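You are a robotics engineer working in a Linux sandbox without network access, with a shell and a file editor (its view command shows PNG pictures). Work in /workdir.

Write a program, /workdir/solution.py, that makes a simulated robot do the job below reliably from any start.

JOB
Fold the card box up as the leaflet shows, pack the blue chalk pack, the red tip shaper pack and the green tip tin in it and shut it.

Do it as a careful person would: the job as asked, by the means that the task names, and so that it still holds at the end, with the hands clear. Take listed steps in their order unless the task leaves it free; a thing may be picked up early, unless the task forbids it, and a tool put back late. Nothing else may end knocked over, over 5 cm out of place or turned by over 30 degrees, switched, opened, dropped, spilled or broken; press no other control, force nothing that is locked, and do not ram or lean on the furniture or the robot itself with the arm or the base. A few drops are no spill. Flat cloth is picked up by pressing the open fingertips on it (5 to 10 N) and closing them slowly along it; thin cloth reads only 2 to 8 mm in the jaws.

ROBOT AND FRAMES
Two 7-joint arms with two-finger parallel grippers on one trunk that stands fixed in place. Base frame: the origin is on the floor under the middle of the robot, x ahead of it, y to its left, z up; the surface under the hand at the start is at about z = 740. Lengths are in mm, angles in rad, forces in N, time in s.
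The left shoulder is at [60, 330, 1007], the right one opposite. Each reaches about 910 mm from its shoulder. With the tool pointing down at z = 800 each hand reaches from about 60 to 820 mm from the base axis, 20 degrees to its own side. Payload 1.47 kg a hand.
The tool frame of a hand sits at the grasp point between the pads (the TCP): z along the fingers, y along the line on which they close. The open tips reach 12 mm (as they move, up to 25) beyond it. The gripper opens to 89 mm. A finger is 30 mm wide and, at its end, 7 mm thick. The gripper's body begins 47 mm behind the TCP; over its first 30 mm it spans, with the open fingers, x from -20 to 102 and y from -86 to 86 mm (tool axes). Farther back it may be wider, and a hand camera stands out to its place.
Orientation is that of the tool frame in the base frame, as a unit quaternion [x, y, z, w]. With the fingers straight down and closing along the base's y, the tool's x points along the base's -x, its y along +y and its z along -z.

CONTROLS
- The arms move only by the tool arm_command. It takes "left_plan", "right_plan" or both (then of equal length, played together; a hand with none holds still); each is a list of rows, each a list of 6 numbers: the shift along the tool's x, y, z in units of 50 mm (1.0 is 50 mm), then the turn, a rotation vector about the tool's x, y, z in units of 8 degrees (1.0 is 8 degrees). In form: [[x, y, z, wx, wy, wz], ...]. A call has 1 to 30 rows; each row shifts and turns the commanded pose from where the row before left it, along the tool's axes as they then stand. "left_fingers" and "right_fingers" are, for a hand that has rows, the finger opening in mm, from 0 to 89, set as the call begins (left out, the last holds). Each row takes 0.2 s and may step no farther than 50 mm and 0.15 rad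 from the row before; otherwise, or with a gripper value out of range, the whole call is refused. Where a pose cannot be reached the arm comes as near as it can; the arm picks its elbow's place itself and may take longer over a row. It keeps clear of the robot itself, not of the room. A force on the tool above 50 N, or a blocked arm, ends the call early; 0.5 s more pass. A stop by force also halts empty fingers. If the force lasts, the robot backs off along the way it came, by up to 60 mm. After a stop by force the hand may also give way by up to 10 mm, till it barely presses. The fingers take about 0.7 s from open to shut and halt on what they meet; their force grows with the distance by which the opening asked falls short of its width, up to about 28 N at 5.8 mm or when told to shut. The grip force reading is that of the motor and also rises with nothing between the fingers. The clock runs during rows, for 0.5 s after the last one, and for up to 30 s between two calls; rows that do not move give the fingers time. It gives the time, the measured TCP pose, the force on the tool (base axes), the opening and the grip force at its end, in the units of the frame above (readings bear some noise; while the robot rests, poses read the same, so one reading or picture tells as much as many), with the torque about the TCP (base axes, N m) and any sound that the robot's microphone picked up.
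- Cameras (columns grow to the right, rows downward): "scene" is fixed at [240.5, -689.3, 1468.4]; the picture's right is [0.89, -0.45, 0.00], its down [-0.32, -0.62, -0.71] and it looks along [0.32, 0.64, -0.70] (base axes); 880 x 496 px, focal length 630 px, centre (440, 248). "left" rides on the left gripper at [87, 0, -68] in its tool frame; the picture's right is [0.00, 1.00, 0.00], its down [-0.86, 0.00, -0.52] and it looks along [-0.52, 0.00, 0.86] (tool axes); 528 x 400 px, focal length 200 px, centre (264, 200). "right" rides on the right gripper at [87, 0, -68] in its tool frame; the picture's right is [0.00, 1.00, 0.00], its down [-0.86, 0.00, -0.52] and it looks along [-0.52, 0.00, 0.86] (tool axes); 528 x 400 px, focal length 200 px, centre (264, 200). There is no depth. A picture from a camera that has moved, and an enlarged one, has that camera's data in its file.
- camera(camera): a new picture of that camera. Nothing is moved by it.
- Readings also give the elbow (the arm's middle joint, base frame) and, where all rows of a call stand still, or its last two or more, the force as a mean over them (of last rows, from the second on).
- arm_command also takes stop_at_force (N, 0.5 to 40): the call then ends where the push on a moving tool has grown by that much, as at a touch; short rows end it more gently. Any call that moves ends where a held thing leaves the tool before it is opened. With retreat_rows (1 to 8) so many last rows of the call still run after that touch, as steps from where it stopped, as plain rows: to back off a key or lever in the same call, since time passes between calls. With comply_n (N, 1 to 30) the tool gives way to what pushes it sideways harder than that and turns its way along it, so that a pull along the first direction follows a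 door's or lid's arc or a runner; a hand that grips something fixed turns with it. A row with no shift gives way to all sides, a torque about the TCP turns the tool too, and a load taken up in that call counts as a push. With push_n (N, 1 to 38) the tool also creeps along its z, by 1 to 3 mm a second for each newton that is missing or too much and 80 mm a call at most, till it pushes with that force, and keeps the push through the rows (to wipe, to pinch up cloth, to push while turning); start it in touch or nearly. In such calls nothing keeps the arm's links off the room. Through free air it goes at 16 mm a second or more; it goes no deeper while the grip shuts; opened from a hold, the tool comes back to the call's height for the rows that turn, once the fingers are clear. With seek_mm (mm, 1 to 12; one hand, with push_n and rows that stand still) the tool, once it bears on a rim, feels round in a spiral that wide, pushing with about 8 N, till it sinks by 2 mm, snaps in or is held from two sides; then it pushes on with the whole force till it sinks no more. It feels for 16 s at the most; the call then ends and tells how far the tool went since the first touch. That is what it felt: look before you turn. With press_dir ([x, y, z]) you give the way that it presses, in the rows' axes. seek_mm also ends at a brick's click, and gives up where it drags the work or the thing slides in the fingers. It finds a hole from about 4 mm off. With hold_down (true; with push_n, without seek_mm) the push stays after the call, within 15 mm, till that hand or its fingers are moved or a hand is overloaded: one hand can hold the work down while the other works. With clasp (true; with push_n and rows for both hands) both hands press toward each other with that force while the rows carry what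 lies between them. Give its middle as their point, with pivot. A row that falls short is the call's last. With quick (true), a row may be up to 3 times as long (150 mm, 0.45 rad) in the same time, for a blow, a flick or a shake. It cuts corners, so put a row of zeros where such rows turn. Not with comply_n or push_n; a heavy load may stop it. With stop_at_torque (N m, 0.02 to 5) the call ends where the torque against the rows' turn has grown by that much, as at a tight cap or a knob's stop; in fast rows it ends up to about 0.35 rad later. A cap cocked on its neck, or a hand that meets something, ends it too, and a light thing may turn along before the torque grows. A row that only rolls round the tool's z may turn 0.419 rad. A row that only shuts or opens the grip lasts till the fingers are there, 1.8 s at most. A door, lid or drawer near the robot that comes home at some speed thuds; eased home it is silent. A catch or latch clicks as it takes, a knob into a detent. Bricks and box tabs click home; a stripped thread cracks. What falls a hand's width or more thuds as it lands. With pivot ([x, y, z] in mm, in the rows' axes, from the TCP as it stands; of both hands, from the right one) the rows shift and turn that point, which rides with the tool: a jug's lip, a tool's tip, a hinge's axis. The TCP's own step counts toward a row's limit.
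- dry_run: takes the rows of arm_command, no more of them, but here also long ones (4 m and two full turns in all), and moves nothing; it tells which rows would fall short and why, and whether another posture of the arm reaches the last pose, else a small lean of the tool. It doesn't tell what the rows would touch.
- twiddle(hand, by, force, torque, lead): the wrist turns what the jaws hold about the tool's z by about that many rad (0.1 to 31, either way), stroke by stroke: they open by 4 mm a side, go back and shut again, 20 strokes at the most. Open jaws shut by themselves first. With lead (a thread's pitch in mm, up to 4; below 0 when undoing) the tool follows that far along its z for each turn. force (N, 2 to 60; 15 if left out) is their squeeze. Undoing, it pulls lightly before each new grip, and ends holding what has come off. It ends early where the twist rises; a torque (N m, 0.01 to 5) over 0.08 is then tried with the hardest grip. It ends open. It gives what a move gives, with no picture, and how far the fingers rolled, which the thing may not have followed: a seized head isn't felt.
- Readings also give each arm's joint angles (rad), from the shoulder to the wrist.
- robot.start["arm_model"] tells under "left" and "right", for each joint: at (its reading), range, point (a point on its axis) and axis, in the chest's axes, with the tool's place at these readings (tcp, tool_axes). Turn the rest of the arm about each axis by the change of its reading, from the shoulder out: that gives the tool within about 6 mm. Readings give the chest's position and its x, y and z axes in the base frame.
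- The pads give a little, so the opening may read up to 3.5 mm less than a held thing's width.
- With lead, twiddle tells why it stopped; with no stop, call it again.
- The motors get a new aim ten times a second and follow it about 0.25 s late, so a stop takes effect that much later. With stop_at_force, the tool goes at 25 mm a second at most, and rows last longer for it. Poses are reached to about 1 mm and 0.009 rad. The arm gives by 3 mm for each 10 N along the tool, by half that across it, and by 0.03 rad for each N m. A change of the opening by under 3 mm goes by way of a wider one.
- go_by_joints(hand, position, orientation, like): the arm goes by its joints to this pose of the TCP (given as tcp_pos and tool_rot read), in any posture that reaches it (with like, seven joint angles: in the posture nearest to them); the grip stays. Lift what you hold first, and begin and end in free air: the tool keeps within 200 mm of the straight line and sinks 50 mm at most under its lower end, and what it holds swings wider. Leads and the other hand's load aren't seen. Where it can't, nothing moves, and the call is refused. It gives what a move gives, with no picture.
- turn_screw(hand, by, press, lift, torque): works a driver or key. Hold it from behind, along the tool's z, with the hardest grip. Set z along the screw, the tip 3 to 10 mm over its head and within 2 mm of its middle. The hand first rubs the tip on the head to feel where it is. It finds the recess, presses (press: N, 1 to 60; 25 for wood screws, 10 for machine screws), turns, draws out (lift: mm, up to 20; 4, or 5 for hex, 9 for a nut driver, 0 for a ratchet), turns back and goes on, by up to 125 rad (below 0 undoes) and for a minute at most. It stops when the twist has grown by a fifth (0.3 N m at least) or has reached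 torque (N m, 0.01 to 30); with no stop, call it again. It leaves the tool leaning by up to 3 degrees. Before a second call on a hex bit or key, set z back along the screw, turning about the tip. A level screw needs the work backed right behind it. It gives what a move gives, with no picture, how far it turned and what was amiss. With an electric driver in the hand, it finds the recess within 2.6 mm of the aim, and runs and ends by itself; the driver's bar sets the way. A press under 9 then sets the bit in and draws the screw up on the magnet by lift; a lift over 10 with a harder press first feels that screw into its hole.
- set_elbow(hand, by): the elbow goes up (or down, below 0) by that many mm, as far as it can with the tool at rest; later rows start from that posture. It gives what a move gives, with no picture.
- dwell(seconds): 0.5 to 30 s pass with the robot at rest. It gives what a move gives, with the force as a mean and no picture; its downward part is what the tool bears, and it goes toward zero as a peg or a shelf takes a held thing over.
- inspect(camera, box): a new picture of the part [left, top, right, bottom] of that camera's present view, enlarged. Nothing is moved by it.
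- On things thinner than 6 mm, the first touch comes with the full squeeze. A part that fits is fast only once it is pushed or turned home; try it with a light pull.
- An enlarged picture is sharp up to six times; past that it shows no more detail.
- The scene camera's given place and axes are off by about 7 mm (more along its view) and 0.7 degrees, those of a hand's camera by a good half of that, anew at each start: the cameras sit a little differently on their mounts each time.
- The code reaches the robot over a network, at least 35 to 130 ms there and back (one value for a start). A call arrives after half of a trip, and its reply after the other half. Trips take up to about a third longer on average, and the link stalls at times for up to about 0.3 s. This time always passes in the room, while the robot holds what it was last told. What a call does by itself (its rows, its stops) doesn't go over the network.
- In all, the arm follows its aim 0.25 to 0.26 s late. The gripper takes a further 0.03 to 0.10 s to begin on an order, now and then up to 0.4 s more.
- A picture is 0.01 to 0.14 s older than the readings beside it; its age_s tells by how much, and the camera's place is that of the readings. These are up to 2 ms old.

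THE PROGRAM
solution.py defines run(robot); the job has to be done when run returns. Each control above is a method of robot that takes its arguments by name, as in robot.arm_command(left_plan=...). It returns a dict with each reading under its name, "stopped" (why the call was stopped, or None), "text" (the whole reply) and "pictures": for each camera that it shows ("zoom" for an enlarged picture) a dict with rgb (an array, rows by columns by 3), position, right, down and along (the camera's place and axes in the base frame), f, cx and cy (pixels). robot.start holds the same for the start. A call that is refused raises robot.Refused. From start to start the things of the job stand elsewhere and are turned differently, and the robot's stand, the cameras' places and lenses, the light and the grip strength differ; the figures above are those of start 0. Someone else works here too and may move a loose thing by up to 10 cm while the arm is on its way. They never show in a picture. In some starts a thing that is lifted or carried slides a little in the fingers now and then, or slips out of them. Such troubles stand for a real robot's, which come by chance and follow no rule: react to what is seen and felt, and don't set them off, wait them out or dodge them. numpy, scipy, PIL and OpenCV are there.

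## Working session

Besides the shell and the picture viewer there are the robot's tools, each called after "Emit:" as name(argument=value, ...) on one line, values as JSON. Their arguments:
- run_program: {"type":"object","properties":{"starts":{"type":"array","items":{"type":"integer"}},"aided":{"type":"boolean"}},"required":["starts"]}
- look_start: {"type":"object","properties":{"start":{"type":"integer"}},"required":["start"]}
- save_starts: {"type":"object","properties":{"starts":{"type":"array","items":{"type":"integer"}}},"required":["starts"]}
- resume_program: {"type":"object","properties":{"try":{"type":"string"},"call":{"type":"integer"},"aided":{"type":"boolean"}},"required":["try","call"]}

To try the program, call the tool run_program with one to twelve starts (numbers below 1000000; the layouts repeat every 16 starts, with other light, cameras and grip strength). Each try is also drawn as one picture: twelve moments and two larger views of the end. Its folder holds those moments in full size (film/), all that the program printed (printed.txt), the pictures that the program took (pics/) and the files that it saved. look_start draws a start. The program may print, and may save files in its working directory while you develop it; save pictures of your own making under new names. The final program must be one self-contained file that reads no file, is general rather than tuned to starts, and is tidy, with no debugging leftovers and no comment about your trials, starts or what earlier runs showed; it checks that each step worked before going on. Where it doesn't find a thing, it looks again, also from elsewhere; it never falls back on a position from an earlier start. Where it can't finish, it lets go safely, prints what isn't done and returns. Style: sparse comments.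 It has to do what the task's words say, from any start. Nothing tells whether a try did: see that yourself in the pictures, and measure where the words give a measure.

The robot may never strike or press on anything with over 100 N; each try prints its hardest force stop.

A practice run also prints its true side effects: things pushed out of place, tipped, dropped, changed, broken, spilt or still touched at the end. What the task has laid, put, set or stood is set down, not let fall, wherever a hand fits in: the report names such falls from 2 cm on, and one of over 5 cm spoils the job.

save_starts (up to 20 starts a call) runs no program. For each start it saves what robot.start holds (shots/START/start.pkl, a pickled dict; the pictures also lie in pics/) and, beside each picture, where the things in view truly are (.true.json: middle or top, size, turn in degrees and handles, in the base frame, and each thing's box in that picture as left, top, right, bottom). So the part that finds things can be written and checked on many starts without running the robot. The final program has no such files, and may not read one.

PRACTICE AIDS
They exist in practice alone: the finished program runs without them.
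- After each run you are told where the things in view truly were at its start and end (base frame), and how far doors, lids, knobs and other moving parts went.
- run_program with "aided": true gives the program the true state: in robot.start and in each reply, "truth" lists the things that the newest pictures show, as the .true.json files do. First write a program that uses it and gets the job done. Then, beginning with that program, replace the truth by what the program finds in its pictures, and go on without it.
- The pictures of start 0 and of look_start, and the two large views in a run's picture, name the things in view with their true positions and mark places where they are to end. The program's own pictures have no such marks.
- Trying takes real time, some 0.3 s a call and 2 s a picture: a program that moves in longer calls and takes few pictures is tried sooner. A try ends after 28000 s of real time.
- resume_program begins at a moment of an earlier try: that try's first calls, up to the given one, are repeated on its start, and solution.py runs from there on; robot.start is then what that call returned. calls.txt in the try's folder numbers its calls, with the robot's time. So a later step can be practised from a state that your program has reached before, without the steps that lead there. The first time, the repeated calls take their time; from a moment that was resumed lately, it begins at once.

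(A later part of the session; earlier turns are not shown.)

```bash
cd /workdir; cat src/e_folds.py; cat src/f_job.py
```

```text
def ray(out, deg):
    """The direction of a panel that lay toward `out` and has risen by an angle."""
    return out * cos(deg) + Z * sin(deg)


class Folder(Packer):
    """The moves that hold the box and bend its creases."""

    def hold(self, h, newtons=32):
        """Press the base onto the table; the hand yields a little sideways, or the box would creep."""
        rot, spot = tool(V, vec(0.5 * h, 0.85, 0), 24), vec(20 * h, 38, 9)
        self.reach({h: self.swing(h, at(spot + Z * 70, rot))}, {h: 0})
        self.reach({h: at(spot + Z * 6, rot)})
        self.go({h: at(spot - Z * 6, rot)}, step=3, stop_at_force=3)
        place, rot = self.pose(h)
        self.push({h: [(place, rot)] * 2 + [(place + vec(4.5 * h, -8.5, 0) * newtons / 32, rot)] * 4}, newtons,
                  step=3, hold_down=True)

    def unhold(self, h):
        place, rot = self.pose(h)
        self.go({h: (place + Z * 30, rot)}, step=8)
        self.rise(h, height=100)

    def slide(self, h, shift):
        """Slide the box over the table by its base."""
        self.hold(h, 16)
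        place, rot = self.pose(h)
        shift = self.frame.rot.inv().apply(shift) * (1.12 + 2 / np.linalg.norm(shift))
        self.push({h: (place + shift, rot)}, 16, step=12)
        self.go({h: (self.pose(h)[0] + Z * 16 - 6 * shift / np.linalg.norm(shift), rot)}, step=8)
        self.rise(h, height=100)

    def scoop(self, h, hinge, out, length, camera, top, pause=0):
        """Get a pad under a panel that overhangs the table and swing the panel up."""
        rot = tool(camera, out, 30)

        def on(deg, radius, offset=0):
            return at(hinge + ray(out, deg) * radius + offset, rot, pad(rot, out, 80))

        self.reach({h: self.swing(h, on(0, length + 10, Z * 65))}, {h: 80})
        self.reach({h: [on(0, length + 10, Z * -2), on(0, length + 1, Z * -16)]}, step=15)
        self.go({h: [on(a, length - 4, 1.5 * ray(out, a - 90) - 14 * ray(out, 60)) for a in range(-3, 61, 6)]
                 + [on(a, length - 14, 1.5 * ray(out, a - 90)) for a in np.linspace(68, top, 5)]}, step=8)
        if pause:
            self.wait(pause)
        self.go({h: [on(top * 0.75, length - 8), on(top / 2, length - 3), on(top / 2 - 10, length + 8),
                     on(top / 2, length + 40)]}, step=12)

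    def crease(self, h):
        """Lay a raised side over onto the base and press it there, so that it stays upright."""
        out = U * h
        hinge, rot = vec(86.5 * h, -15, 1.5), tool(V, out, 15)

        def on(deg, radius=30):
            return at(hinge + ray(out, deg) * radius + ray(out, deg - 90) * 7, rot)

        self.go({h: [at(hinge + out * 45 + Z * 65, rot)] * 2}, {h: 0})
        self.go({h: [on(40, 42), on(65), on(90), on(105), on(120), on(135, 28), on(145, 27)]}, step=8)
        for _ in range(2):
            self.push({h: [self.pose(h)] * 30}, 22, ray(out, 250))
        self.go({h: (self.pose(h)[0] + ray(out, 60) * 22, self.pose(h)[1])}, step=6)
        self.go({h: [on(120), on(105), on(90), on(70), at(hinge + out * 22 + Z * 65, rot)]}, step=8)

    def sweep(self, h, end):
        """Bend an ear in, far past square; `end` is -1 at the front and 1 at the back."""
        def on(deg, z=9):
            normal = vec(h * cos(deg), end * sin(deg), 0)
            gap = 1.5 + max(np.abs(normal) @ (6.5, 15, 0), np.abs(normal) @ (12.5, 10, 0))
            return at(vec(86.5 * h, 63.3 * end, z) + 32 * vec(-h * sin(deg), end * cos(deg), 0) + gap * normal,
                      tool(V, U * h, 15 * max(cos(deg), 0)))

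        self.reach({h: self.swing(h, on(-70, 65))}, {h: 0})
        self.reach({h: on(-70)})
        self.go({h: [on(a) for a in np.linspace(-55, 152, 15)]}, step=8)
        self.wait(6)
        self.go({h: [on(a) for a in np.linspace(137, 65, 6)] + [on(65, 65)]}, step=12)

    def nudge(self, h):
        """Push a side square, so that its folded ear comes to stand on the base."""
        def on(u, z):
            return at(vec((u + 12.5) * h, -15, z), tool(V))

        self.go({h: [on(108, 65), on(108, 25)]})
        self.go({h: [on(86, 25)] * 2}, step=8)
        self.go({h: [on(105, 25), on(105, 70)]}, step=20)

    def roll(self, h):
        """Push the front wall up and its end over the ears, then straddle the wall and squeeze the end in."""
        def lean(deg):
            return tool(U * h, -V, deg)

        def behind(front, over, radius=33, gap=1.5):
            deg = front + over
            slant = np.interp(deg, (90, 162), (35, 8))
            return at(vec(0, -66.5, 1.5) + 43.2 * ray(-V, front) + radius * ray(-V, deg)
                      + (gap + 6.5 * abs(sin(deg + slant))) * ray(-V, deg - 90), lean(slant))

        front, over = max(self.box["front"], 35), np.clip(self.box["top"] + self.box["inner"], 0, 72)
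        self.reach({h: self.swing(h, behind(front, over, 72, 6))}, {h: 0})
        self.go({h: [behind(front, over, 48, 16)] + [behind(a, over) for a in np.linspace(front, 90, 5)]}, step=8)
        self.go({h: [behind(90, a) for a in np.linspace(over, 72, 5)]}, step=6, loaded=True)
        for opening in (12, 26, 40):
            self.go({h: at((0, -35.5, 57), lean(8), pad(lean(8), V, opening))}, {h: opening}, loaded=True)
        for v, z, opening in ((-73, 32, 40), (-68.5, 12, 36)):
            self.go({h: at((0, v, z), lean(8), pad(lean(8), -V, opening))}, {h: opening}, step=4, loaded=True)
        self.go({h: [at((0, -60, 12), lean(4), tip(36)), at((0, -63, 10), lean(0), tip(10))]}, {h: 18}, step=4, loaded=True)
        self.grip(h, 0)
        for lift in range(3, 16, 3):
            self.go({h: at((0, -63, 10 + lift), lean(0), tip(10))}, loaded=True)
        self.go({h: at((0, -64, 16), lean(0), tip(10))}, step=3, loaded=True)
        doubled = 7 < self.opening(h) < 13
        self.grip(h, 24)
        place = self.pose(h)[0]
        self.go({h: [(place + vec(0, -2, 20), lean(8)), (place + vec(0, -15, 55), lean(20))]}, step=15)
        if not doubled:
            self.rise(h, height=150)
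            raise Failed("the front wall did not double over")

    def snap(self, h, u=0):
        """Press the rolled wall down till its tabs click into the base."""
        rot = tool(U * h, -V, 15)
        self.reach({h: self.swing(h, at((u, -66, 72), rot), 4)}, {h: 0})
        self.go({h: at((u, -63, 53), rot)})
        for z in range(46, 33, -3):
            if self.go({h: at((u, -63, z), rot)}, loaded=True) or self.force(h)[2] > 22:
                break
        self.go({h: at((u, -66, 80), rot)}, loaded=True)

    def pinch_front(self, h):
        """Hold the box by its front wall."""
        rot, spot = tool(U * h, U * h, 25), vec(55 * h, -63.2, 24)
        self.reach({h: self.swing(h, at(spot - rot.apply(Z) * 70, rot))}, {h: 36})
        self.reach({h: at(spot, rot)})
        self.grip(h, 0)
        if not 6 < self.opening(h) < 14:
            raise Failed("the front wall is not between the fingers")
        self.go({h: at(spot - Z * 3, rot)}, loaded=True)
        return at(spot, rot)

    def unpinch_front(self, h):
        self.aim[h] = self.measured(h)
        self.grip(h, 30)
        place, rot = self.pose(h)
        self.go({h: (place - rot.apply(Z) * 60, rot)})

    def lift_lid(self, h):
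        """Tip the box with the other hand, reach under the lid and swing it up with the back wall."""
        held, rot, edge = self.pinch_front(-h), tool(-U * h, U * h, 55), vec(0, -68, 0)

        def tipped(*angles):
            return [Frame(edge, turn(U, a)).out((held[0] - edge, held[1])) for a in angles]

        def on(u, v, z):
            return at((u * h, v, z), rot)

        self.reach({h: self.swing(h, on(150, 175, 90))}, {h: 0})
        self.go({-h: tipped(5, 10, 15)}, step=5, loaded=True)
        self.go({h: [on(150, 175, 22), on(88, 175, 22)]}, step=20)
        self.go({h: [on(88, 175, 32), on(85, 170, 45), on(80, 163, 58)], -h: tipped(10, 5, 0)}, step=6, loaded=True)
        for way in (((150, 75), (130, 92)), ((105, 104), (80, 110)), ((58, 111), (36, 106))):
            self.go({h: [on(72, v, z) for v, z in way]}, step=8)
        self.wait(6)
        self.go({h: [on(72, v, z) for v, z in ((60, 112), (90, 112), (130, 108), (170, 98))]}, step=15)
        self.go({h: on(160, 170, 130)})
        self.unpinch_front(-h)

    def lid_frame(self):
        """At the lid's hinge, with z along the lid."""
        back = self.box["back"]
        return Frame(vec(0, 66.5, 1.5) + 43.2 * ray(V, back), turn(U, back + self.box["lid"] - 88))

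    def pinch_lid(self, h):
        """Hold the raised lid by its upper corner."""
        def on(u, z):
            return self.lid_frame().out(at((u * h, 0, z), tool(U * h, U * h, 35)))

        self.reach({h: self.swing(h, on(150, 150))}, {h: 80})
        self.reach({h: [on(80, 146), on(46, 100)]})
        self.grip(h, 0)
        if not 1.5 < self.opening(h) < 12:
            raise Failed("the lid is not between the fingers")

    def leave_lid(self, h, opening, *shifts):
        place, rot = self.pose(h)
        way = [(place + self.lid_frame().rot.apply((u * h, v, z)), rot) for u, v, z in shifts]
        self.go({h: way[:1] * 4}, {h: opening})
        self.go({h: way[1:]})

    def curl(self, h):
        """Bend a wing right over onto the lid and squeeze its crease."""
        def on(u, depth, opening=0):
            return self.lid_frame().out(at(((82 + u) * h, -depth, 84), tool(U * h, U * h, 50), tip(opening) - U * 15))

        self.reach({h: self.swing(h, on(90, -25))}, {h: 0})
        self.reach({h: on(20, -25)})
        self.go({h: [on(20, 20), on(16, 27)]}, step=7)
        self.go({h: [on(0, 28), on(-20, 26), on(-24, 15)]}, step=6, loaded=True)
        self.wait(2)
        self.go({h: [on(-20, 26), on(0, 28), on(42, 28)]}, step=15, loaded=True)
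        self.go({h: [on(42, 0, 44)] * 2}, {h: 44})
        self.go({h: on(0, 0, 44)}, step=6)
        self.go({h: on(-30, 0, 44)}, step=6, loaded=True)
        self.go({h: [on(-30, 1.5, 6)] * 5}, {h: 0}, loaded=True)
        self.wait(7)

    def bend_flap(self, h):
        """Bend the flap only just past square: its spring is what keeps the lid shut."""
        def on(u, up, depth):
            return self.lid_frame().out(at((u * h, -depth, 123 + up), tool(U * h, U * h, 40), tip() + U * 15))

        self.reach({h: self.swing(h, on(100, 20, -25))}, {h: 0})
        self.reach({h: on(30, 20, -25)})
        self.go({h: [on(30, 20, 20), on(30, 16, 27), on(30, -11, 28)]}, step=7)
        self.wait(5)
        self.go({h: [on(30, 0, 30), on(30, 30, 28), on(140, 40, 28)]})

    def tuck(self, h):
        """Swing the lid down with one hand, while the other holds the box back and steers the flap in."""
        def front(v, z, lean, opening, u=44):
            return at((u * h, v, z), tool(-V, -V, lean), tip(opening) - U * 14)

        def back(v, z, roll=36, u=56):
            return at((u * h, v, z), turn(U, -roll) * tool(-U * h, U * h, 55), tip(72) + vec(-13, 36 * h, 0))

        self.reach({-h: self.swing(-h, front(-85, 90, 25, 60)), h: self.swing(h, back(205, 55, u=150))}, {-h: 60, h: 72})
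        self.go({-h: [front(-85, 38, 25, 60), front(-69, 38, 25, 60)], h: [back(205, 50, u=150), back(205, 50)]}, step=20)
        self.go({h: back(133, 56)}, step=8)
        self.go({h: back(95, 55)}, step=8)
        self.go({h: [back(78, 47), back(69, 33)]}, step=5, loaded=True)
        self.go({-h: [front(-95, 42, 25, 30), front(-100, 66, 0, 30), front(-86, 66, -12, 30)]}, {-h: 30})
        self.go({-h: [front(-72, 62, -12, 30), front(-62, 56, -6, 30), front(-49, 52, 5, 30)]}, step=4, loaded=True)
        self.go({h: [back(68.5, 33, 26), back(68.5, 33, 15)]}, swivel=0.04, loaded=True)
        self.go({-h: front(-85, 56, 5, 30)})
        self.go({h: back(68.5, 33, 10)}, swivel=0.04, loaded=True)
        place, rot = self.pose(h)
        self.go({h: [(place + vec(0, 5, 25), rot), (place + vec(100 * h, 0, 60), rot)], -h: front(-85, 110, 5, 30)})


DRAG_SPOTS = [vec(u * h, v, 3) for u, v in ((108, -88), (108, 86), (99, 184)) for h in HAND]


class Job(Folder):
    """The steps of the leaflet, each checked in pictures and tried again if need be."""

    def until(self, done, work, tries=3, **expected):
        expected = {name.replace("_", " "): angle for name, angle in expected.items()}
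        trouble = "it did not stay as it should"
        for _ in range(tries):
            if done():
                return
            try:
                work()
            except Failed as error:
                trouble = error
                self.withdraw()
            self.look(expected)
        if not done():
            raise Failed(trouble)

    def withdraw(self):
        """Let go of whatever the hands have and take them up."""
        for h in sorted(HAND, key=lambda h: -self.pose(h)[0][2]):
            self.aim[h] = self.measured(h)
            if self.opening(h) > 1.5:
                self.grip(h, min(self.opening(h) + 25, 88))
            place, rot = self.pose(h)
            self.go({h: (place - rot.apply(Z) * 50, rot)}, step=15)
            self.rise(h, height=200)

    def course(self, middle):
        """The blank's states on its way to the table's edge, where its front overhangs."""
        start, roll = Frame.flat(self.box).out((MIDDLE, tool(V)))[0], -wrap(self.box["yaw"])
        shift = vec(middle, self.edge + 27, 0) + MIDDLE - start
        states = []
        for k in np.linspace(0, 1, int(np.linalg.norm(shift) / 12 + abs(roll) / 5) + 2):
            u, v, _ = start + shift * k - turn(Z, roll * (k - 1)).apply(MIDDLE)
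            states.append(dict(self.box, u=u, v=v, yaw=roll * (k - 1)))
        return states

    def workspace(self, middle):
        """The part of the table that the blank and the hands will pass over."""
        strip = prism(mirrored([(170, 0), (170, 420)]), 0, 0) + vec(middle, self.edge, 0)
        return self.covered([strip] + [solid for state in self.course(middle) for solid in box_solids(state)], 14)

    def drag(self, middle):
        """Pull the blank along its course, as far as two fingertips on it can go."""
        def ways(spots):
            way = {RIGHT: [], LEFT: []}
            for state in self.course(middle):
                poses = [at(Frame.flat(state).out((spot, tool(V)))[0], tool(V)) for spot in spots]
                if poses[0][0][0] - poses[1][0][0] < 150 or not all(
                        self.table[self.cell(pose[0])] > 16 and self.reaches(h, pose) for h, pose in zip(HAND, poses)):
                    break
                for h, pose in zip(HAND, poses):
                    way[h].append(pose)
            return way

        self.frame = Frame()
        way = max((ways((a, b)) for a in DRAG_SPOTS for b in DRAG_SPOTS),
                  key=lambda way: len(way[LEFT]) - sum(np.linalg.norm(way[h][0][0] - (120 * h, 470, 0))
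                                                       for h in HAND if way[h]) / 1000)
        if len(way[LEFT]) < 2:
            raise Failed("the blank is out of reach")
        self.reach({h: self.swing(h, (way[h][0][0] + Z * 110, tool(V))) for h in HAND}, {RIGHT: 0, LEFT: 0})
        self.reach({h: (way[h][0][0] + Z * 4, tool(V)) for h in HAND})
        self.push({h: [self.pose(h)] * 10 for h in HAND}, 14)
        for h in HAND:
            places = [vec(*place[:2], self.pose(h)[0][2]) for place, _ in way[h]]
            last = places[-1] - places[-2]
            way[h] = [(place, tool(V)) for place in places[1:] + [places[-1] + 6 * last / np.linalg.norm(last)]]
        self.push(way, 14, step=15)
        self.rise(RIGHT, LEFT, height=110)

    def lay_out(self):
        def trouble(middle):
            zone = self.workspace(middle)
            in_the_way = sum((self.footprint(name) & zone).any() for name in THINGS)
            return in_the_way + abs(middle) / 100 + (zone & (self.room < 4)).sum() / 50

        def work():
            if not self.clear(self.workspace(middle)):
                self.drag(middle)

        middle = min(range(-40, 41, 20), key=trouble)
        self.until(lambda: abs(self.box["u"] - middle) < 15 and abs(self.box["v"] - self.edge - 27) < 7
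                   and abs(wrap(self.box["yaw"])) < 3.5, work, 12)

    def place(self, v, tolerance):
        """Slide the box to a distance from the robot."""
        self.until(lambda: abs(self.box["v"] - v) < tolerance, lambda: self.slide(LEFT, V * (v - self.box["v"])), 4)

    def raise_sides(self):
        def work():
            self.hold(-h)
            if self.box[side] < 40:
                rim = self.frame.into((vec(self.box["u"] + 130 * h, self.edge, 0), tool(V)))[0][1]
                self.scoop(h, vec(86.5 * h, rim - 22, 1.5), U * h, 43.2, V, 120)
            self.crease(h)
            self.home(h)
            self.unhold(-h)

        for h, name in HAND.items():
            side = name + " side"
            self.until(lambda: self.box[side] > 72, work, **{side: 83, name + " front ear": -45, name + " back ear": -45})

    def fold_front_ears(self):
        def work():
            self.hold(-h)
            self.sweep(h, -1)
            self.nudge(h)
            self.home(h)
            self.unhold(-h)

        self.place(self.edge + 122, 9)
        for h, name in HAND.items():
            ear = name + " front ear"
            self.until(lambda: self.box[ear] > 65, work, **{ear: 86, name + " side": 92})

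    def raise_front(self):
        def work():
            self.hold(LEFT)
            self.scoop(RIGHT, vec(0, -66.5, 1.5), -V, 89.5, U, 88, 3)
            self.home(RIGHT)
            self.unhold(LEFT)

        self.place(self.edge + 122, 9)
        self.until(lambda: self.box["front"] > 28, work, front=43)

    def lock_front(self):
        def work():
            self.hold(LEFT)
            self.roll(RIGHT)
            for u in (0, 45, -45):
                self.snap(RIGHT, u)
                if self.clicks > 1:
                    break
            self.home(RIGHT)
            self.unhold(LEFT)

        self.clicks = 0
        self.place(max(self.edge + 88, 460), 12)
        self.until(lambda: self.box["front"] > 80, work, front=89, top=84, inner=95)

    def fold_back_ears(self):
        def work():
            self.pinch_front(-h)
            self.sweep(h, 1)
            self.home(h)
            self.unpinch_front(-h)

        for h, name in HAND.items():
            ear = name + " back ear"
            self.until(lambda: self.box[ear] > 65, work, **{ear: 88})

    def raise_back(self):
        self.until(lambda: self.box["back"] + self.box["lid"] > 50, lambda: self.lift_lid(LEFT), back=46, lid=19)

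    def fold_lid_edges(self):
        def work():
            self.pinch_lid(-h)
            self.curl(h)
            self.leave_lid(-h, 70, (0, 0, 0), (34, 0, 46), (110, 0, 50))
            if h == LEFT and self.box["flap"] < 30:
                self.bend_flap(-h)
            self.leave_lid(h, 85, (0, -6, 0), (90, -6, 30))

        h = RIGHT
        self.until(lambda: self.box["right wing"] > 88, work, right_wing=102)
        h = LEFT
        self.until(lambda: self.box["left wing"] > 88 and self.box["flap"] > 30, work, left_wing=102, flap=59)

    def shut(self):
        self.until(lambda: self.box["back"] + self.box["lid"] > 173, lambda: self.tuck(LEFT), 4, back=88, lid=92, flap=86)


STEPS = [("find the blank and the things", Job.survey), ("lay the blank out", Job.lay_out),
         ("raise the sides", Job.raise_sides), ("fold the front ears in", Job.fold_front_ears),
         ("raise the front wall", Job.raise_front), ("lock the front wall", Job.lock_front),
         ("fold the back ears in", Job.fold_back_ears), ("raise the back wall", Job.raise_back),
         ("fold the lid's wings and flap", Job.fold_lid_edges), ("pack the things", Job.pack), ("shut the lid", Job.shut)]


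def run(robot):
    job = Job(robot)
    for k, (what, step) in enumerate(STEPS):
        try:
            step(job)
        except (Failed, robot.Refused) as error:
            job.withdraw()
            print(f"Could not {what}: {error}. Not done: {'; '.join(what for what, _ in STEPS[k:])}.")
            return
    print("The box is folded, packed and shut.")
```

```bash
cd /workdir; cat src/b_sight.py
```

```text
def mirrored(half):
    return half + [(-u, v) for u, v in reversed(half)]


def box_panels():
    """Name: (parent, a point of the crease, the way from the crease into the panel, outline) on the flat blank."""
    panels = {
        "base": (None, None, None, mirrored([(86.5, -66.5), (86.5, 66.5)])),
        "front": ("base", (0, -66.5), -V, mirrored([(87.5, -109.7), (87.5, -66.5)])),
        "top": ("front", (0, -109.7), -V, mirrored([(83, -116.3), (83, -109.7)])),
        "inner": ("top", (0, -116.3), -V, mirrored([(80.5, -156), (83, -116.3)])),
        "back": ("base", (0, 66.5), V, mirrored([(87.5, 66.5), (87.5, 109.7)])),
        "lid": ("back", (0, 109.7), V, mirrored([(82, 109.7), (82, 232.7)])),
        "flap": ("lid", (0, 232.7), V, mirrored([(77, 232.7), (66, 268)])),
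    }
    for h, name in HAND.items():
        for part, parent, crease, way, outline in (
                ("side", "base", (86.5, 0), U * h, [(86.5, -63.3), (129.7, -63.3), (129.7, 63.3), (86.5, 63.3)]),
                ("front ear", name + " side", (0, -63.3), -V,
                 [(89.3, -63.3), (128.2, -63.3), (128.2, -98), (118.5, -118), (89.3, -118)]),
                ("back ear", name + " side", (0, 63.3), V,
                 [(89.3, 63.3), (128.2, 63.3), (128.2, 94), (118.5, 113), (89.3, 113)]),
                ("tab", "inner", (0, -156), -V, [(31, -159), (64, -159), (64, -156), (31, -156)]),
                ("wing", "lid", (82, 0), U * h,
                 [(82, 115), (90, 117), (100, 125), (110, 140), (118, 155), (118, 213), (82, 227)])):
            panels[f"{name} {part}"] = (parent, (crease[0] * h, crease[1]), way, [(u * h, v) for u, v in outline])
    return panels


PANELS = box_panels()
FLAT = {name: 0.0 for name in PANELS if name != "base"}
MIDDLE = vec(0, 55, 0)
THINGS = {"red tip shaper pack": (72, 34, 20), "blue chalk pack": (54, 28, 25), "green tip tin": (45, 45, 19)}
RED, BLUE, TIN = THINGS


def prism(outline, low, high):
    return np.array([(u, v, z) for z in (low, high) for u, v in outline], float)


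SLABS = {name: prism(panel[3], 0, 3) for name, panel in PANELS.items()}


def spin(axis, deg):
    return cv2.Rodrigues(np.radians(deg) * np.asarray(axis, float))[0]


def box_solids(state):
    """The corners of each panel for a place of the box and an angle of each crease."""
    placed = {"base": (spin(Z, state["yaw"]), vec(state["u"], state["v"], 0))}
    for name, (parent, crease, way, _) in PANELS.items():
        if parent:
            rot, shift = placed[parent]
            hinge, fold = vec(*crease, 1.5), spin((way[1], -way[0], 0), state[name])
            placed[name] = rot @ fold, shift + rot @ (hinge - fold @ hinge)
    return [SLABS[name] @ rot.T + shift for name, (rot, shift) in placed.items()]


def thing_solids(state):
    length, width, height = state["size"]
    if state["round"]:
        outline = [(length / 2 * cos(a), width / 2 * sin(a)) for a in range(0, 360, 20)]
    else:
        outline = mirrored([(length / 2, -width / 2), (length / 2, width / 2)])
    return [prism(outline, 0, height) @ spin(Z, state["yaw"]).T + vec(state["u"], state["v"], state["z"])]


def gripper_solids(opening):
    """Blocks that cover the gripper, in tool axes."""
    def block(x, y0, y1, z0, z1):
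        return prism([(-x, y0), (x, y0), (x, y1), (-x, y1)], z0, z1)

    half, end = opening / 2, tip(opening)[2]
    solids = [block(42, -66, 66, -70, -40)]
    for s in (1, -1):
        solids += [block(19, s * (half - 4), s * (half + 18), end - 50, end + 4),
                   block(22, s * (half * 0.5 - 4), s * (half + 44), -50, end - 38)]
    return solids


class View:
    """A picture, its camera and what each pixel's colour says."""

    def __init__(self, name, picture, fix, cast=None, hand=None):
        self.name, self.fix = name, fix
        self.origin = TO_BASE.inv().apply(picture["position"] - TABLE_TOP)
        self.axes = TO_BASE.inv().apply(np.array([picture[k] for k in ("right", "down", "along")]))
        self.f, self.centre = picture["f"], vec(picture["cx"], picture["cy"]) - 0.5
        rgb = cv2.GaussianBlur(np.asarray(picture["rgb"], np.float32), (0, 0), 0.8) + 6
        self.light = np.log(rgb.mean(2))
        self.open = np.ones(rgb.shape[:2], bool)
        if hand:
            pose, opening = hand
            solids = [Frame(*pose).rot.apply(s) + pose[0] for s in gripper_solids(opening)]
            self.open = self.shadow(solids) == 0
        red, blue = np.log(rgb[..., 0] / rgb[..., 1]), np.log(rgb[..., 2] / rgb[..., 1])
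        if cast is None:
            bright = self.light > np.percentile(self.light, 40)
            tan = bright & (red > 0.07) & (red < 0.24) & (blue < -0.16) & (blue > -0.36)
            cast = vec(np.median(red[tan]) - 0.13, np.median(blue[tan]) + 0.24) if tan.sum() > 3000 else vec(0, 0)
        self.cast = cast
        self.red, self.blue = red - np.float32(cast[0]), blue - np.float32(cast[1])
        self.tan = rgb @ np.float32([np.exp(-cast[0]), -0.55, -0.45 * np.exp(-cast[1])])
        self.hues = {RED: self.red + self.blue * 0.8 > 0.13,
                     BLUE: (self.blue > 0.04) & (self.blue - self.red > 0.2),
                     TIN: (self.red + self.blue * 0.5 < -0.42) & (self.blue < -0.15)}
        self.card = (0.75 * self.red - 0.65 * self.blue > 0.16) & (self.tan > 12) & (self.red > 0) & ~self.hues[RED]
        self.table = (self.red < -0.06) & (self.blue < -0.05) & ~self.hues[TIN]
        usual = np.median(self.light[self.table]) if self.table.any() else np.inf
        self.glare = (self.light > usual + 0.25) & (np.abs(self.red + 0.06) < 0.08) & (np.abs(self.blue + 0.06) < 0.075)
        packs = cv2.dilate((self.hues[RED] | self.hues[BLUE] | self.hues[TIN]).astype(np.uint8), np.ones((5, 5))) > 0
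        self.clear = self.open & ~packs

    def project(self, points, fix=None):
        fix = self.fix if fix is None else fix
        seen = (points - self.origin) @ (cv2.Rodrigues(np.radians(fix[3:]))[0] @ self.axes).T + fix[:3]
        return self.centre + self.f * seen[..., :2] / np.maximum(seen[..., 2:], 5)

    def shadow(self, solids, scale=1.0):
        """The pixels that the solids cover."""
        mask = np.zeros([int(n * scale) for n in self.light.shape], np.uint8)
        for solid in solids:
            corners = np.clip((self.project(solid) + 0.5) * scale - 0.5, -2e4, 2e4)
            cv2.fillConvexPoly(mask, cv2.convexHull((corners * 16).astype(np.int32)), 1, shift=4)
        return mask

    def sample(self, image, pixels):
        pixels = pixels.astype(np.float32)
        if not pixels.size:
            return pixels[..., 0]
        return cv2.remap(image.astype(np.float32), pixels[..., 0], pixels[..., 1], cv2.INTER_LINEAR)

    def outline(self, solids):
        """Points along the solids' common outline, as (solid, corner, corner, share), with outward normals."""
        first = np.cumsum([0] + [len(s) for s in solids])
        pixels = self.project(np.concatenate(solids))
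        marks = []
        for k in range(len(solids)):
            hull = first[k] + cv2.convexHull(pixels[first[k]:first[k + 1]].astype(np.float32), returnPoints=False)[:, 0]
            for a, b in zip(hull, np.roll(hull, -1)):
                n = min(int(np.linalg.norm(pixels[b] - pixels[a]) / 3), 60)
                marks += [(a, b, (i + 0.5) / n) for i in range(n)]
        a, b, share = np.array(marks).reshape(-1, 3).T
        a, b, share = a.astype(int), b.astype(int), share[:, None]
        along = pixels[b] - pixels[a]
        normals = along[:, ::-1] * vec(1, -1) / np.linalg.norm(along, axis=1, keepdims=True)
        corners = np.concatenate(solids)
        spots = self.project(corners[a] * (1 - share) + corners[b] * share)
        probes = spots[:, None] + normals[:, None] * vec(-2.5, 1, 2.5, 4)[:, None]
        covered = self.sample(self.shadow(solids, 3), probes * 3 + 1) > 0.5
        keep = covered[:, 0] & ~covered[:, 1:].any(1)
        return a[keep], b[keep], share[keep], spots[keep], normals[keep]

    def rim(self, solids, reach):
        """Where the card's rim really lies across the solids' outline."""
        a, b, share, spots, normals = self.outline(solids)
        if not len(a):
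            return a, b, share, spots, normals, np.zeros(0, bool)
        steps = np.arange(-reach - 3, reach + 3.01, 0.5)
        probes = spots[:, None] + normals[:, None] * steps[:, None]
        seen = self.sample(self.clear, probes)[:, np.abs(steps) <= 4].min(1) > 0.9
        tan = self.sample(self.tan, probes)
        drop = sum(tan[:, 6 - k:len(steps) - 6 - k] - tan[:, 6 + k:len(steps) - 6 + k] for k in range(1, 6)) / 5
        card = self.sample(self.card, probes)
        likely = (1.2 - card[:, 12:]) * (0.2 + card[:, :-12]) * (1 - 0.3 * (steps[6:-6] / reach) ** 2)
        rough = np.argmax(drop * likely, 1)
        near = np.abs(np.arange(drop.shape[1]) - rough[:, None]) <= 3
        best = np.clip(np.argmax(drop * near, 1), 1, drop.shape[1] - 2)
        before, peak, after = (drop[np.arange(len(best)), best + k] for k in (-1, 0, 1))
        offset = steps[6 + best] + 0.25 * np.clip((after - before) / np.maximum(2 * peak - before - after, 1e-4), -2, 2)
        spots = spots + normals * offset[:, None]
        return a[seen], b[seen], share[seen], spots[seen], normals[seen], peak[seen] > 6


def plan_view(views, score, height, cell=4):
    """The views' scores summed over a level grid, and the grid."""
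    grid = np.stack([*np.meshgrid(np.arange(-700, 700, cell), np.arange(0, 1040, cell))], -1).astype(float)
    points = np.dstack([grid, np.full(grid.shape[:2], float(height))])
    total = np.zeros(grid.shape[:2], np.float32)
    for view in views:
        ahead = (points - view.origin) @ view.axes[2] > 50
        total += view.sample(score(view) * view.open, view.project(points)) * ahead
    return total, grid


def find_blank(views):
    """Search the whole table for the flat blank."""
    top, grid = plan_view(views, lambda view: view.card * 1.0 - view.table, 3)
    top, best = np.clip(top, -1, 1), (-np.inf,)
    for yaw in range(-180, 180, 4):
        centre = -turn(Z, yaw).apply(MIDDLE)
        shape = np.zeros((129, 129), np.uint8)
        for solid in box_solids(dict(FLAT, u=centre[0], v=centre[1], yaw=yaw)):
            cv2.fillConvexPoly(shape, cv2.convexHull(np.round(solid[:, :2] / 4 + 64).astype(np.int32)), 1)
        shape = 2.0 * shape - cv2.dilate(shape, np.ones((9, 9)))
        _, score, _, (col, row) = cv2.minMaxLoc(cv2.filter2D(top, -1, shape, borderType=cv2.BORDER_CONSTANT))
        best = max(best, (score / np.abs(shape).sum(), *(grid[row, col] + centre[:2]), yaw))
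    return dict(FLAT, u=best[1], v=best[2], yaw=best[3]) if best[0] > 0.35 else None


def climb(score, state, steps, rounds):
    """Improve the named entries of a state one by one, with ever smaller steps."""
    best = score(state)
    for k in range(rounds):
        for _ in range(6):
            before = best
            for name, step in steps.items():
                for sign in (1, -1):
                    trial = {**state, name: state[name] + sign * step / 2 ** k}
                    value = score(trial)
                    if value > best:
                        state, best = trial, value
                        break
            if best == before:
                break
    return state, best


def fit_rim(views, state, spread, reaches=(8, 4, 2.5), calibrate=False):
    """Fit the box's outline to the card's rim; `spread` names what is free and how far it is trusted.

    Returns the new state and the share of the outline that lies on the rim.
    """
    names, start = list(spread), state
    fixes = {view.name: view.fix for view in views} if calibrate else {}
    trust = np.concatenate([list(spread.values())] + [[4, 4, 4, 0.5, 0.5, 0.5]] * len(fixes))
    prior = np.concatenate([[start[name] for name in names]] + [np.zeros(6)] * len(fixes))
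    x = np.concatenate([prior[:len(names)], *fixes.values()])

    def misses(x):
        corners = np.concatenate(box_solids({**start, **dict(zip(names, x))}))
        fix = dict(zip(fixes, x[len(names):].reshape(-1, 6)))
        return np.concatenate([
            ((view.project(corners[a] * (1 - share) + corners[b] * share, fix.get(view.name)) - spots) * normals).sum(1)[hit]
            for view, (a, b, share, spots, normals, hit) in zip(views, rims)])

    for reach in reaches:
        rims = [view.rim(box_solids(state), reach) for view in views]
        soft = reach / 4

        def residuals(x):
            miss = misses(x) / soft
            return np.concatenate([np.sign(miss) * np.sqrt(np.log1p(miss ** 2)) * 0.5, (x - prior) / trust])

        x = least_squares(residuals, x, x_scale=trust, diff_step=None, max_nfev=12).x
        state = {**start, **dict(zip(names, x))}
        for fix, new in zip(fixes.values(), x[len(names):].reshape(-1, 6)):
            fix[:] = new
    return state, (np.abs(misses(x)) < 1.2).sum() / max(sum(len(rim[0]) for rim in rims), 60)


def agreement(views, maps, solids, scale=0.5):
    return sum(float((view.shadow(solids, scale) * score).sum()) for view, score in zip(views, maps))


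def shrunk(score, scale=0.5):
    return cv2.resize(score.astype(np.float32), None, fx=scale, fy=scale, interpolation=cv2.INTER_AREA)


def edges(views, solid):
    """How well a solid's outline lies on steps of brightness."""
    steps = []
    for view in views:
        *_, spots, normals = view.outline([solid])
        probes = spots[:, None] + normals[:, None] * vec(-1.3, 1.3)[:, None]
        inner, outer = view.sample(view.light, probes).T
        steps.append(np.minimum(np.abs(outer - inner), 0.2)[view.sample(view.open, probes).min(1) > 0.9])
    return np.concatenate(steps + [np.zeros(5)]).mean()


def measure(views, before, expected):
    """The box's state, given what it was before a move and the angles that the move was to leave."""
    maps = [shrunk((2.0 * view.card - 1) * view.clear) for view in views]
    loose = [name for name in expected if name.endswith(("ear", "wing"))]
    walls = [name for name in FLAT if name in expected and name not in loose + ["top"]
             or name in ("back", "lid") and before["back"] > 20]

    def score(state):
        return agreement(views, maps, box_solids(state))

    def fit(shifts):
        found = []
        for angles in ({}, expected)[:1 + bool(expected)]:
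            state = max((dict(before, u=before["u"] + u, v=before["v"] + v, yaw=before["yaw"] + yaw, **angles)
                         for u, v, yaw in shifts), key=score)
            state, _ = climb(score, state, dict(u=12, v=12, yaw=6), 2)
            found.append(climb(score, state, dict(u=4, v=4, yaw=2, **dict.fromkeys(walls, 12)), 3))
        state, _ = max(found, key=lambda pair: pair[1])
        return fit_rim(views, state, dict(u=20, v=20, yaw=10, **dict.fromkeys(walls, 10)), (4, 2.5))

    state, share = fit([(0, 0, 0)])
    if share < 0.7:
        far = [(u, v, yaw) for u in range(-120, 121, 40) for v in range(-160, 161, 40) for yaw in range(-60, 61, 30)]
        state, share = max((state, share), fit(far), key=lambda pair: pair[1])
    for name in loose:
        k = list(PANELS).index(name)
        state[name] = max(range(-70, 130, 2), key=lambda angle: edges(views, box_solids({**state, name: angle})[k]))
    return state, share


def find_tin(views, middle, half, allowed, floor):
    """The tin shows as a deep green disc with a pale rim; where it is known to lie, it may be white with glare."""
    def ring(image, radius):
        return np.stack([np.roll(image, (round(radius * sin(a) / cell), round(radius * cos(a) / cell)), (0, 1))
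                         for a in range(0, 360, 20)])

    for reach, cell in ((half, 2), (18, 1)):
        grid = np.stack(np.meshgrid(*(np.arange(c - reach - 36, c + reach + 37, cell) for c in middle)), -1)
        points = np.dstack([grid, np.full(grid.shape[:2], floor(*middle) + THINGS[TIN][2])])
        votes = counts = 0
        for view in views:
            pixels = view.project(points)
            light, top, other, seen = (view.sample(image, pixels) for image in (
                view.light, view.hues[TIN] | view.glare & (half < 30), view.glare | view.clear & ~view.card & ~view.table,
                view.open))
            disc = np.minimum(1.6 * np.mean([ring(top, r) for r in (9, 14, 17)], (0, 1)), 1)
            disc = np.maximum(disc - np.maximum(3 * ring(other, 34).mean(0) - 0.3, 0), 0)
            rim = np.clip((ring(light, 20.3) - ring(light, 24.5)) / 0.12, -1, 1) * (ring(light, 27) > 1)
            seen = ring(seen, 17).mean(0)
            votes = votes + (disc * (0.4 + 0.6 * seen) + np.maximum(rim.mean(0) - 0.15, 0) * np.minimum(4 * disc, 1))
            counts = counts + seen
        counts = np.maximum(counts if cell == 2 else counts[54, 54], 0.75 + 0.2 * len(views))
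        inside = allowed(grid) & (np.abs(grid - middle).max(-1) <= reach)
        _, peak, _, (col, row) = cv2.minMaxLoc(cv2.GaussianBlur(votes / counts, (0, 0), 0.8) * inside)
        middle = grid[row, col]
    return dict(u=middle[0], v=middle[1], z=floor(*middle), yaw=0, size=THINGS[TIN], round=True) if peak > 0.65 else None


def find_pack(views, name, allowed, floor):
    """Find a pack where `allowed` says it may be; `floor` gives the height that it lies at."""
    masks = {view: cv2.morphologyEx(view.hues[name].astype(np.uint8), cv2.MORPH_CLOSE, np.ones((7, 7))) for view in views}
    votes, grid = plan_view(views, masks.get, 15)
    seen, _ = plan_view(views, lambda view: 1.0, 15)
    votes = cv2.blur(votes / np.maximum(seen, 0.5 + 0.25 * len(views)), (7, 7)) * allowed(grid)
    _, peak, _, (col, row) = cv2.minMaxLoc(votes)
    if peak < 0.25:
        return None
    u, v = grid[row, col]
    a, b, c = THINGS[name]
    maps = [shrunk((2.0 * masks[view] - 1) * view.open, 1) for view in views]

    def score(state):
        return agreement(views, maps, thing_solids(state), 1)

    found = []
    for size, doubt in ((a, b, c), 1), ((a, c, b), 0.88), ((b, c, a), 0.88):
        starts = [dict(u=u, v=v, z=floor(u, v), yaw=yaw, size=size, round=False) for yaw in range(0, 180, 30)]
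        state, value = climb(score, max(starts, key=score), dict(u=8, v=8, yaw=16), 5)
        found.append((value * doubt, state))
    value, state = max(found, key=lambda pair: pair[0])
    return state if value > 0.15 * agreement(views, [view.open for view in views], thing_solids(state), 1) > 0 else None


def find_edge(views):
    """How far ahead the table's near edge lies."""
    u, v = np.meshgrid(np.arange(-450, 450, 6.0), np.arange(120, 640, 1.0))
    points, rise = np.dstack([u, v, 0 * u]), 0
    for view in views:
        pixels = view.project(points)
        table, seen = view.sample(view.table, pixels), view.sample(view.open & ~view.card, pixels)
        rise = rise + ((table[6:] - table[:-6]) * seen[6:] * seen[:-6]).sum(1)
    k = int(np.argmax(rise))
    near = slice(max(k - 6, 0), k + 7)
    return float(np.average(v[3:-3, 0][near], weights=np.maximum(rise[near], 1e-6))) if rise[k] > 15 else None
```

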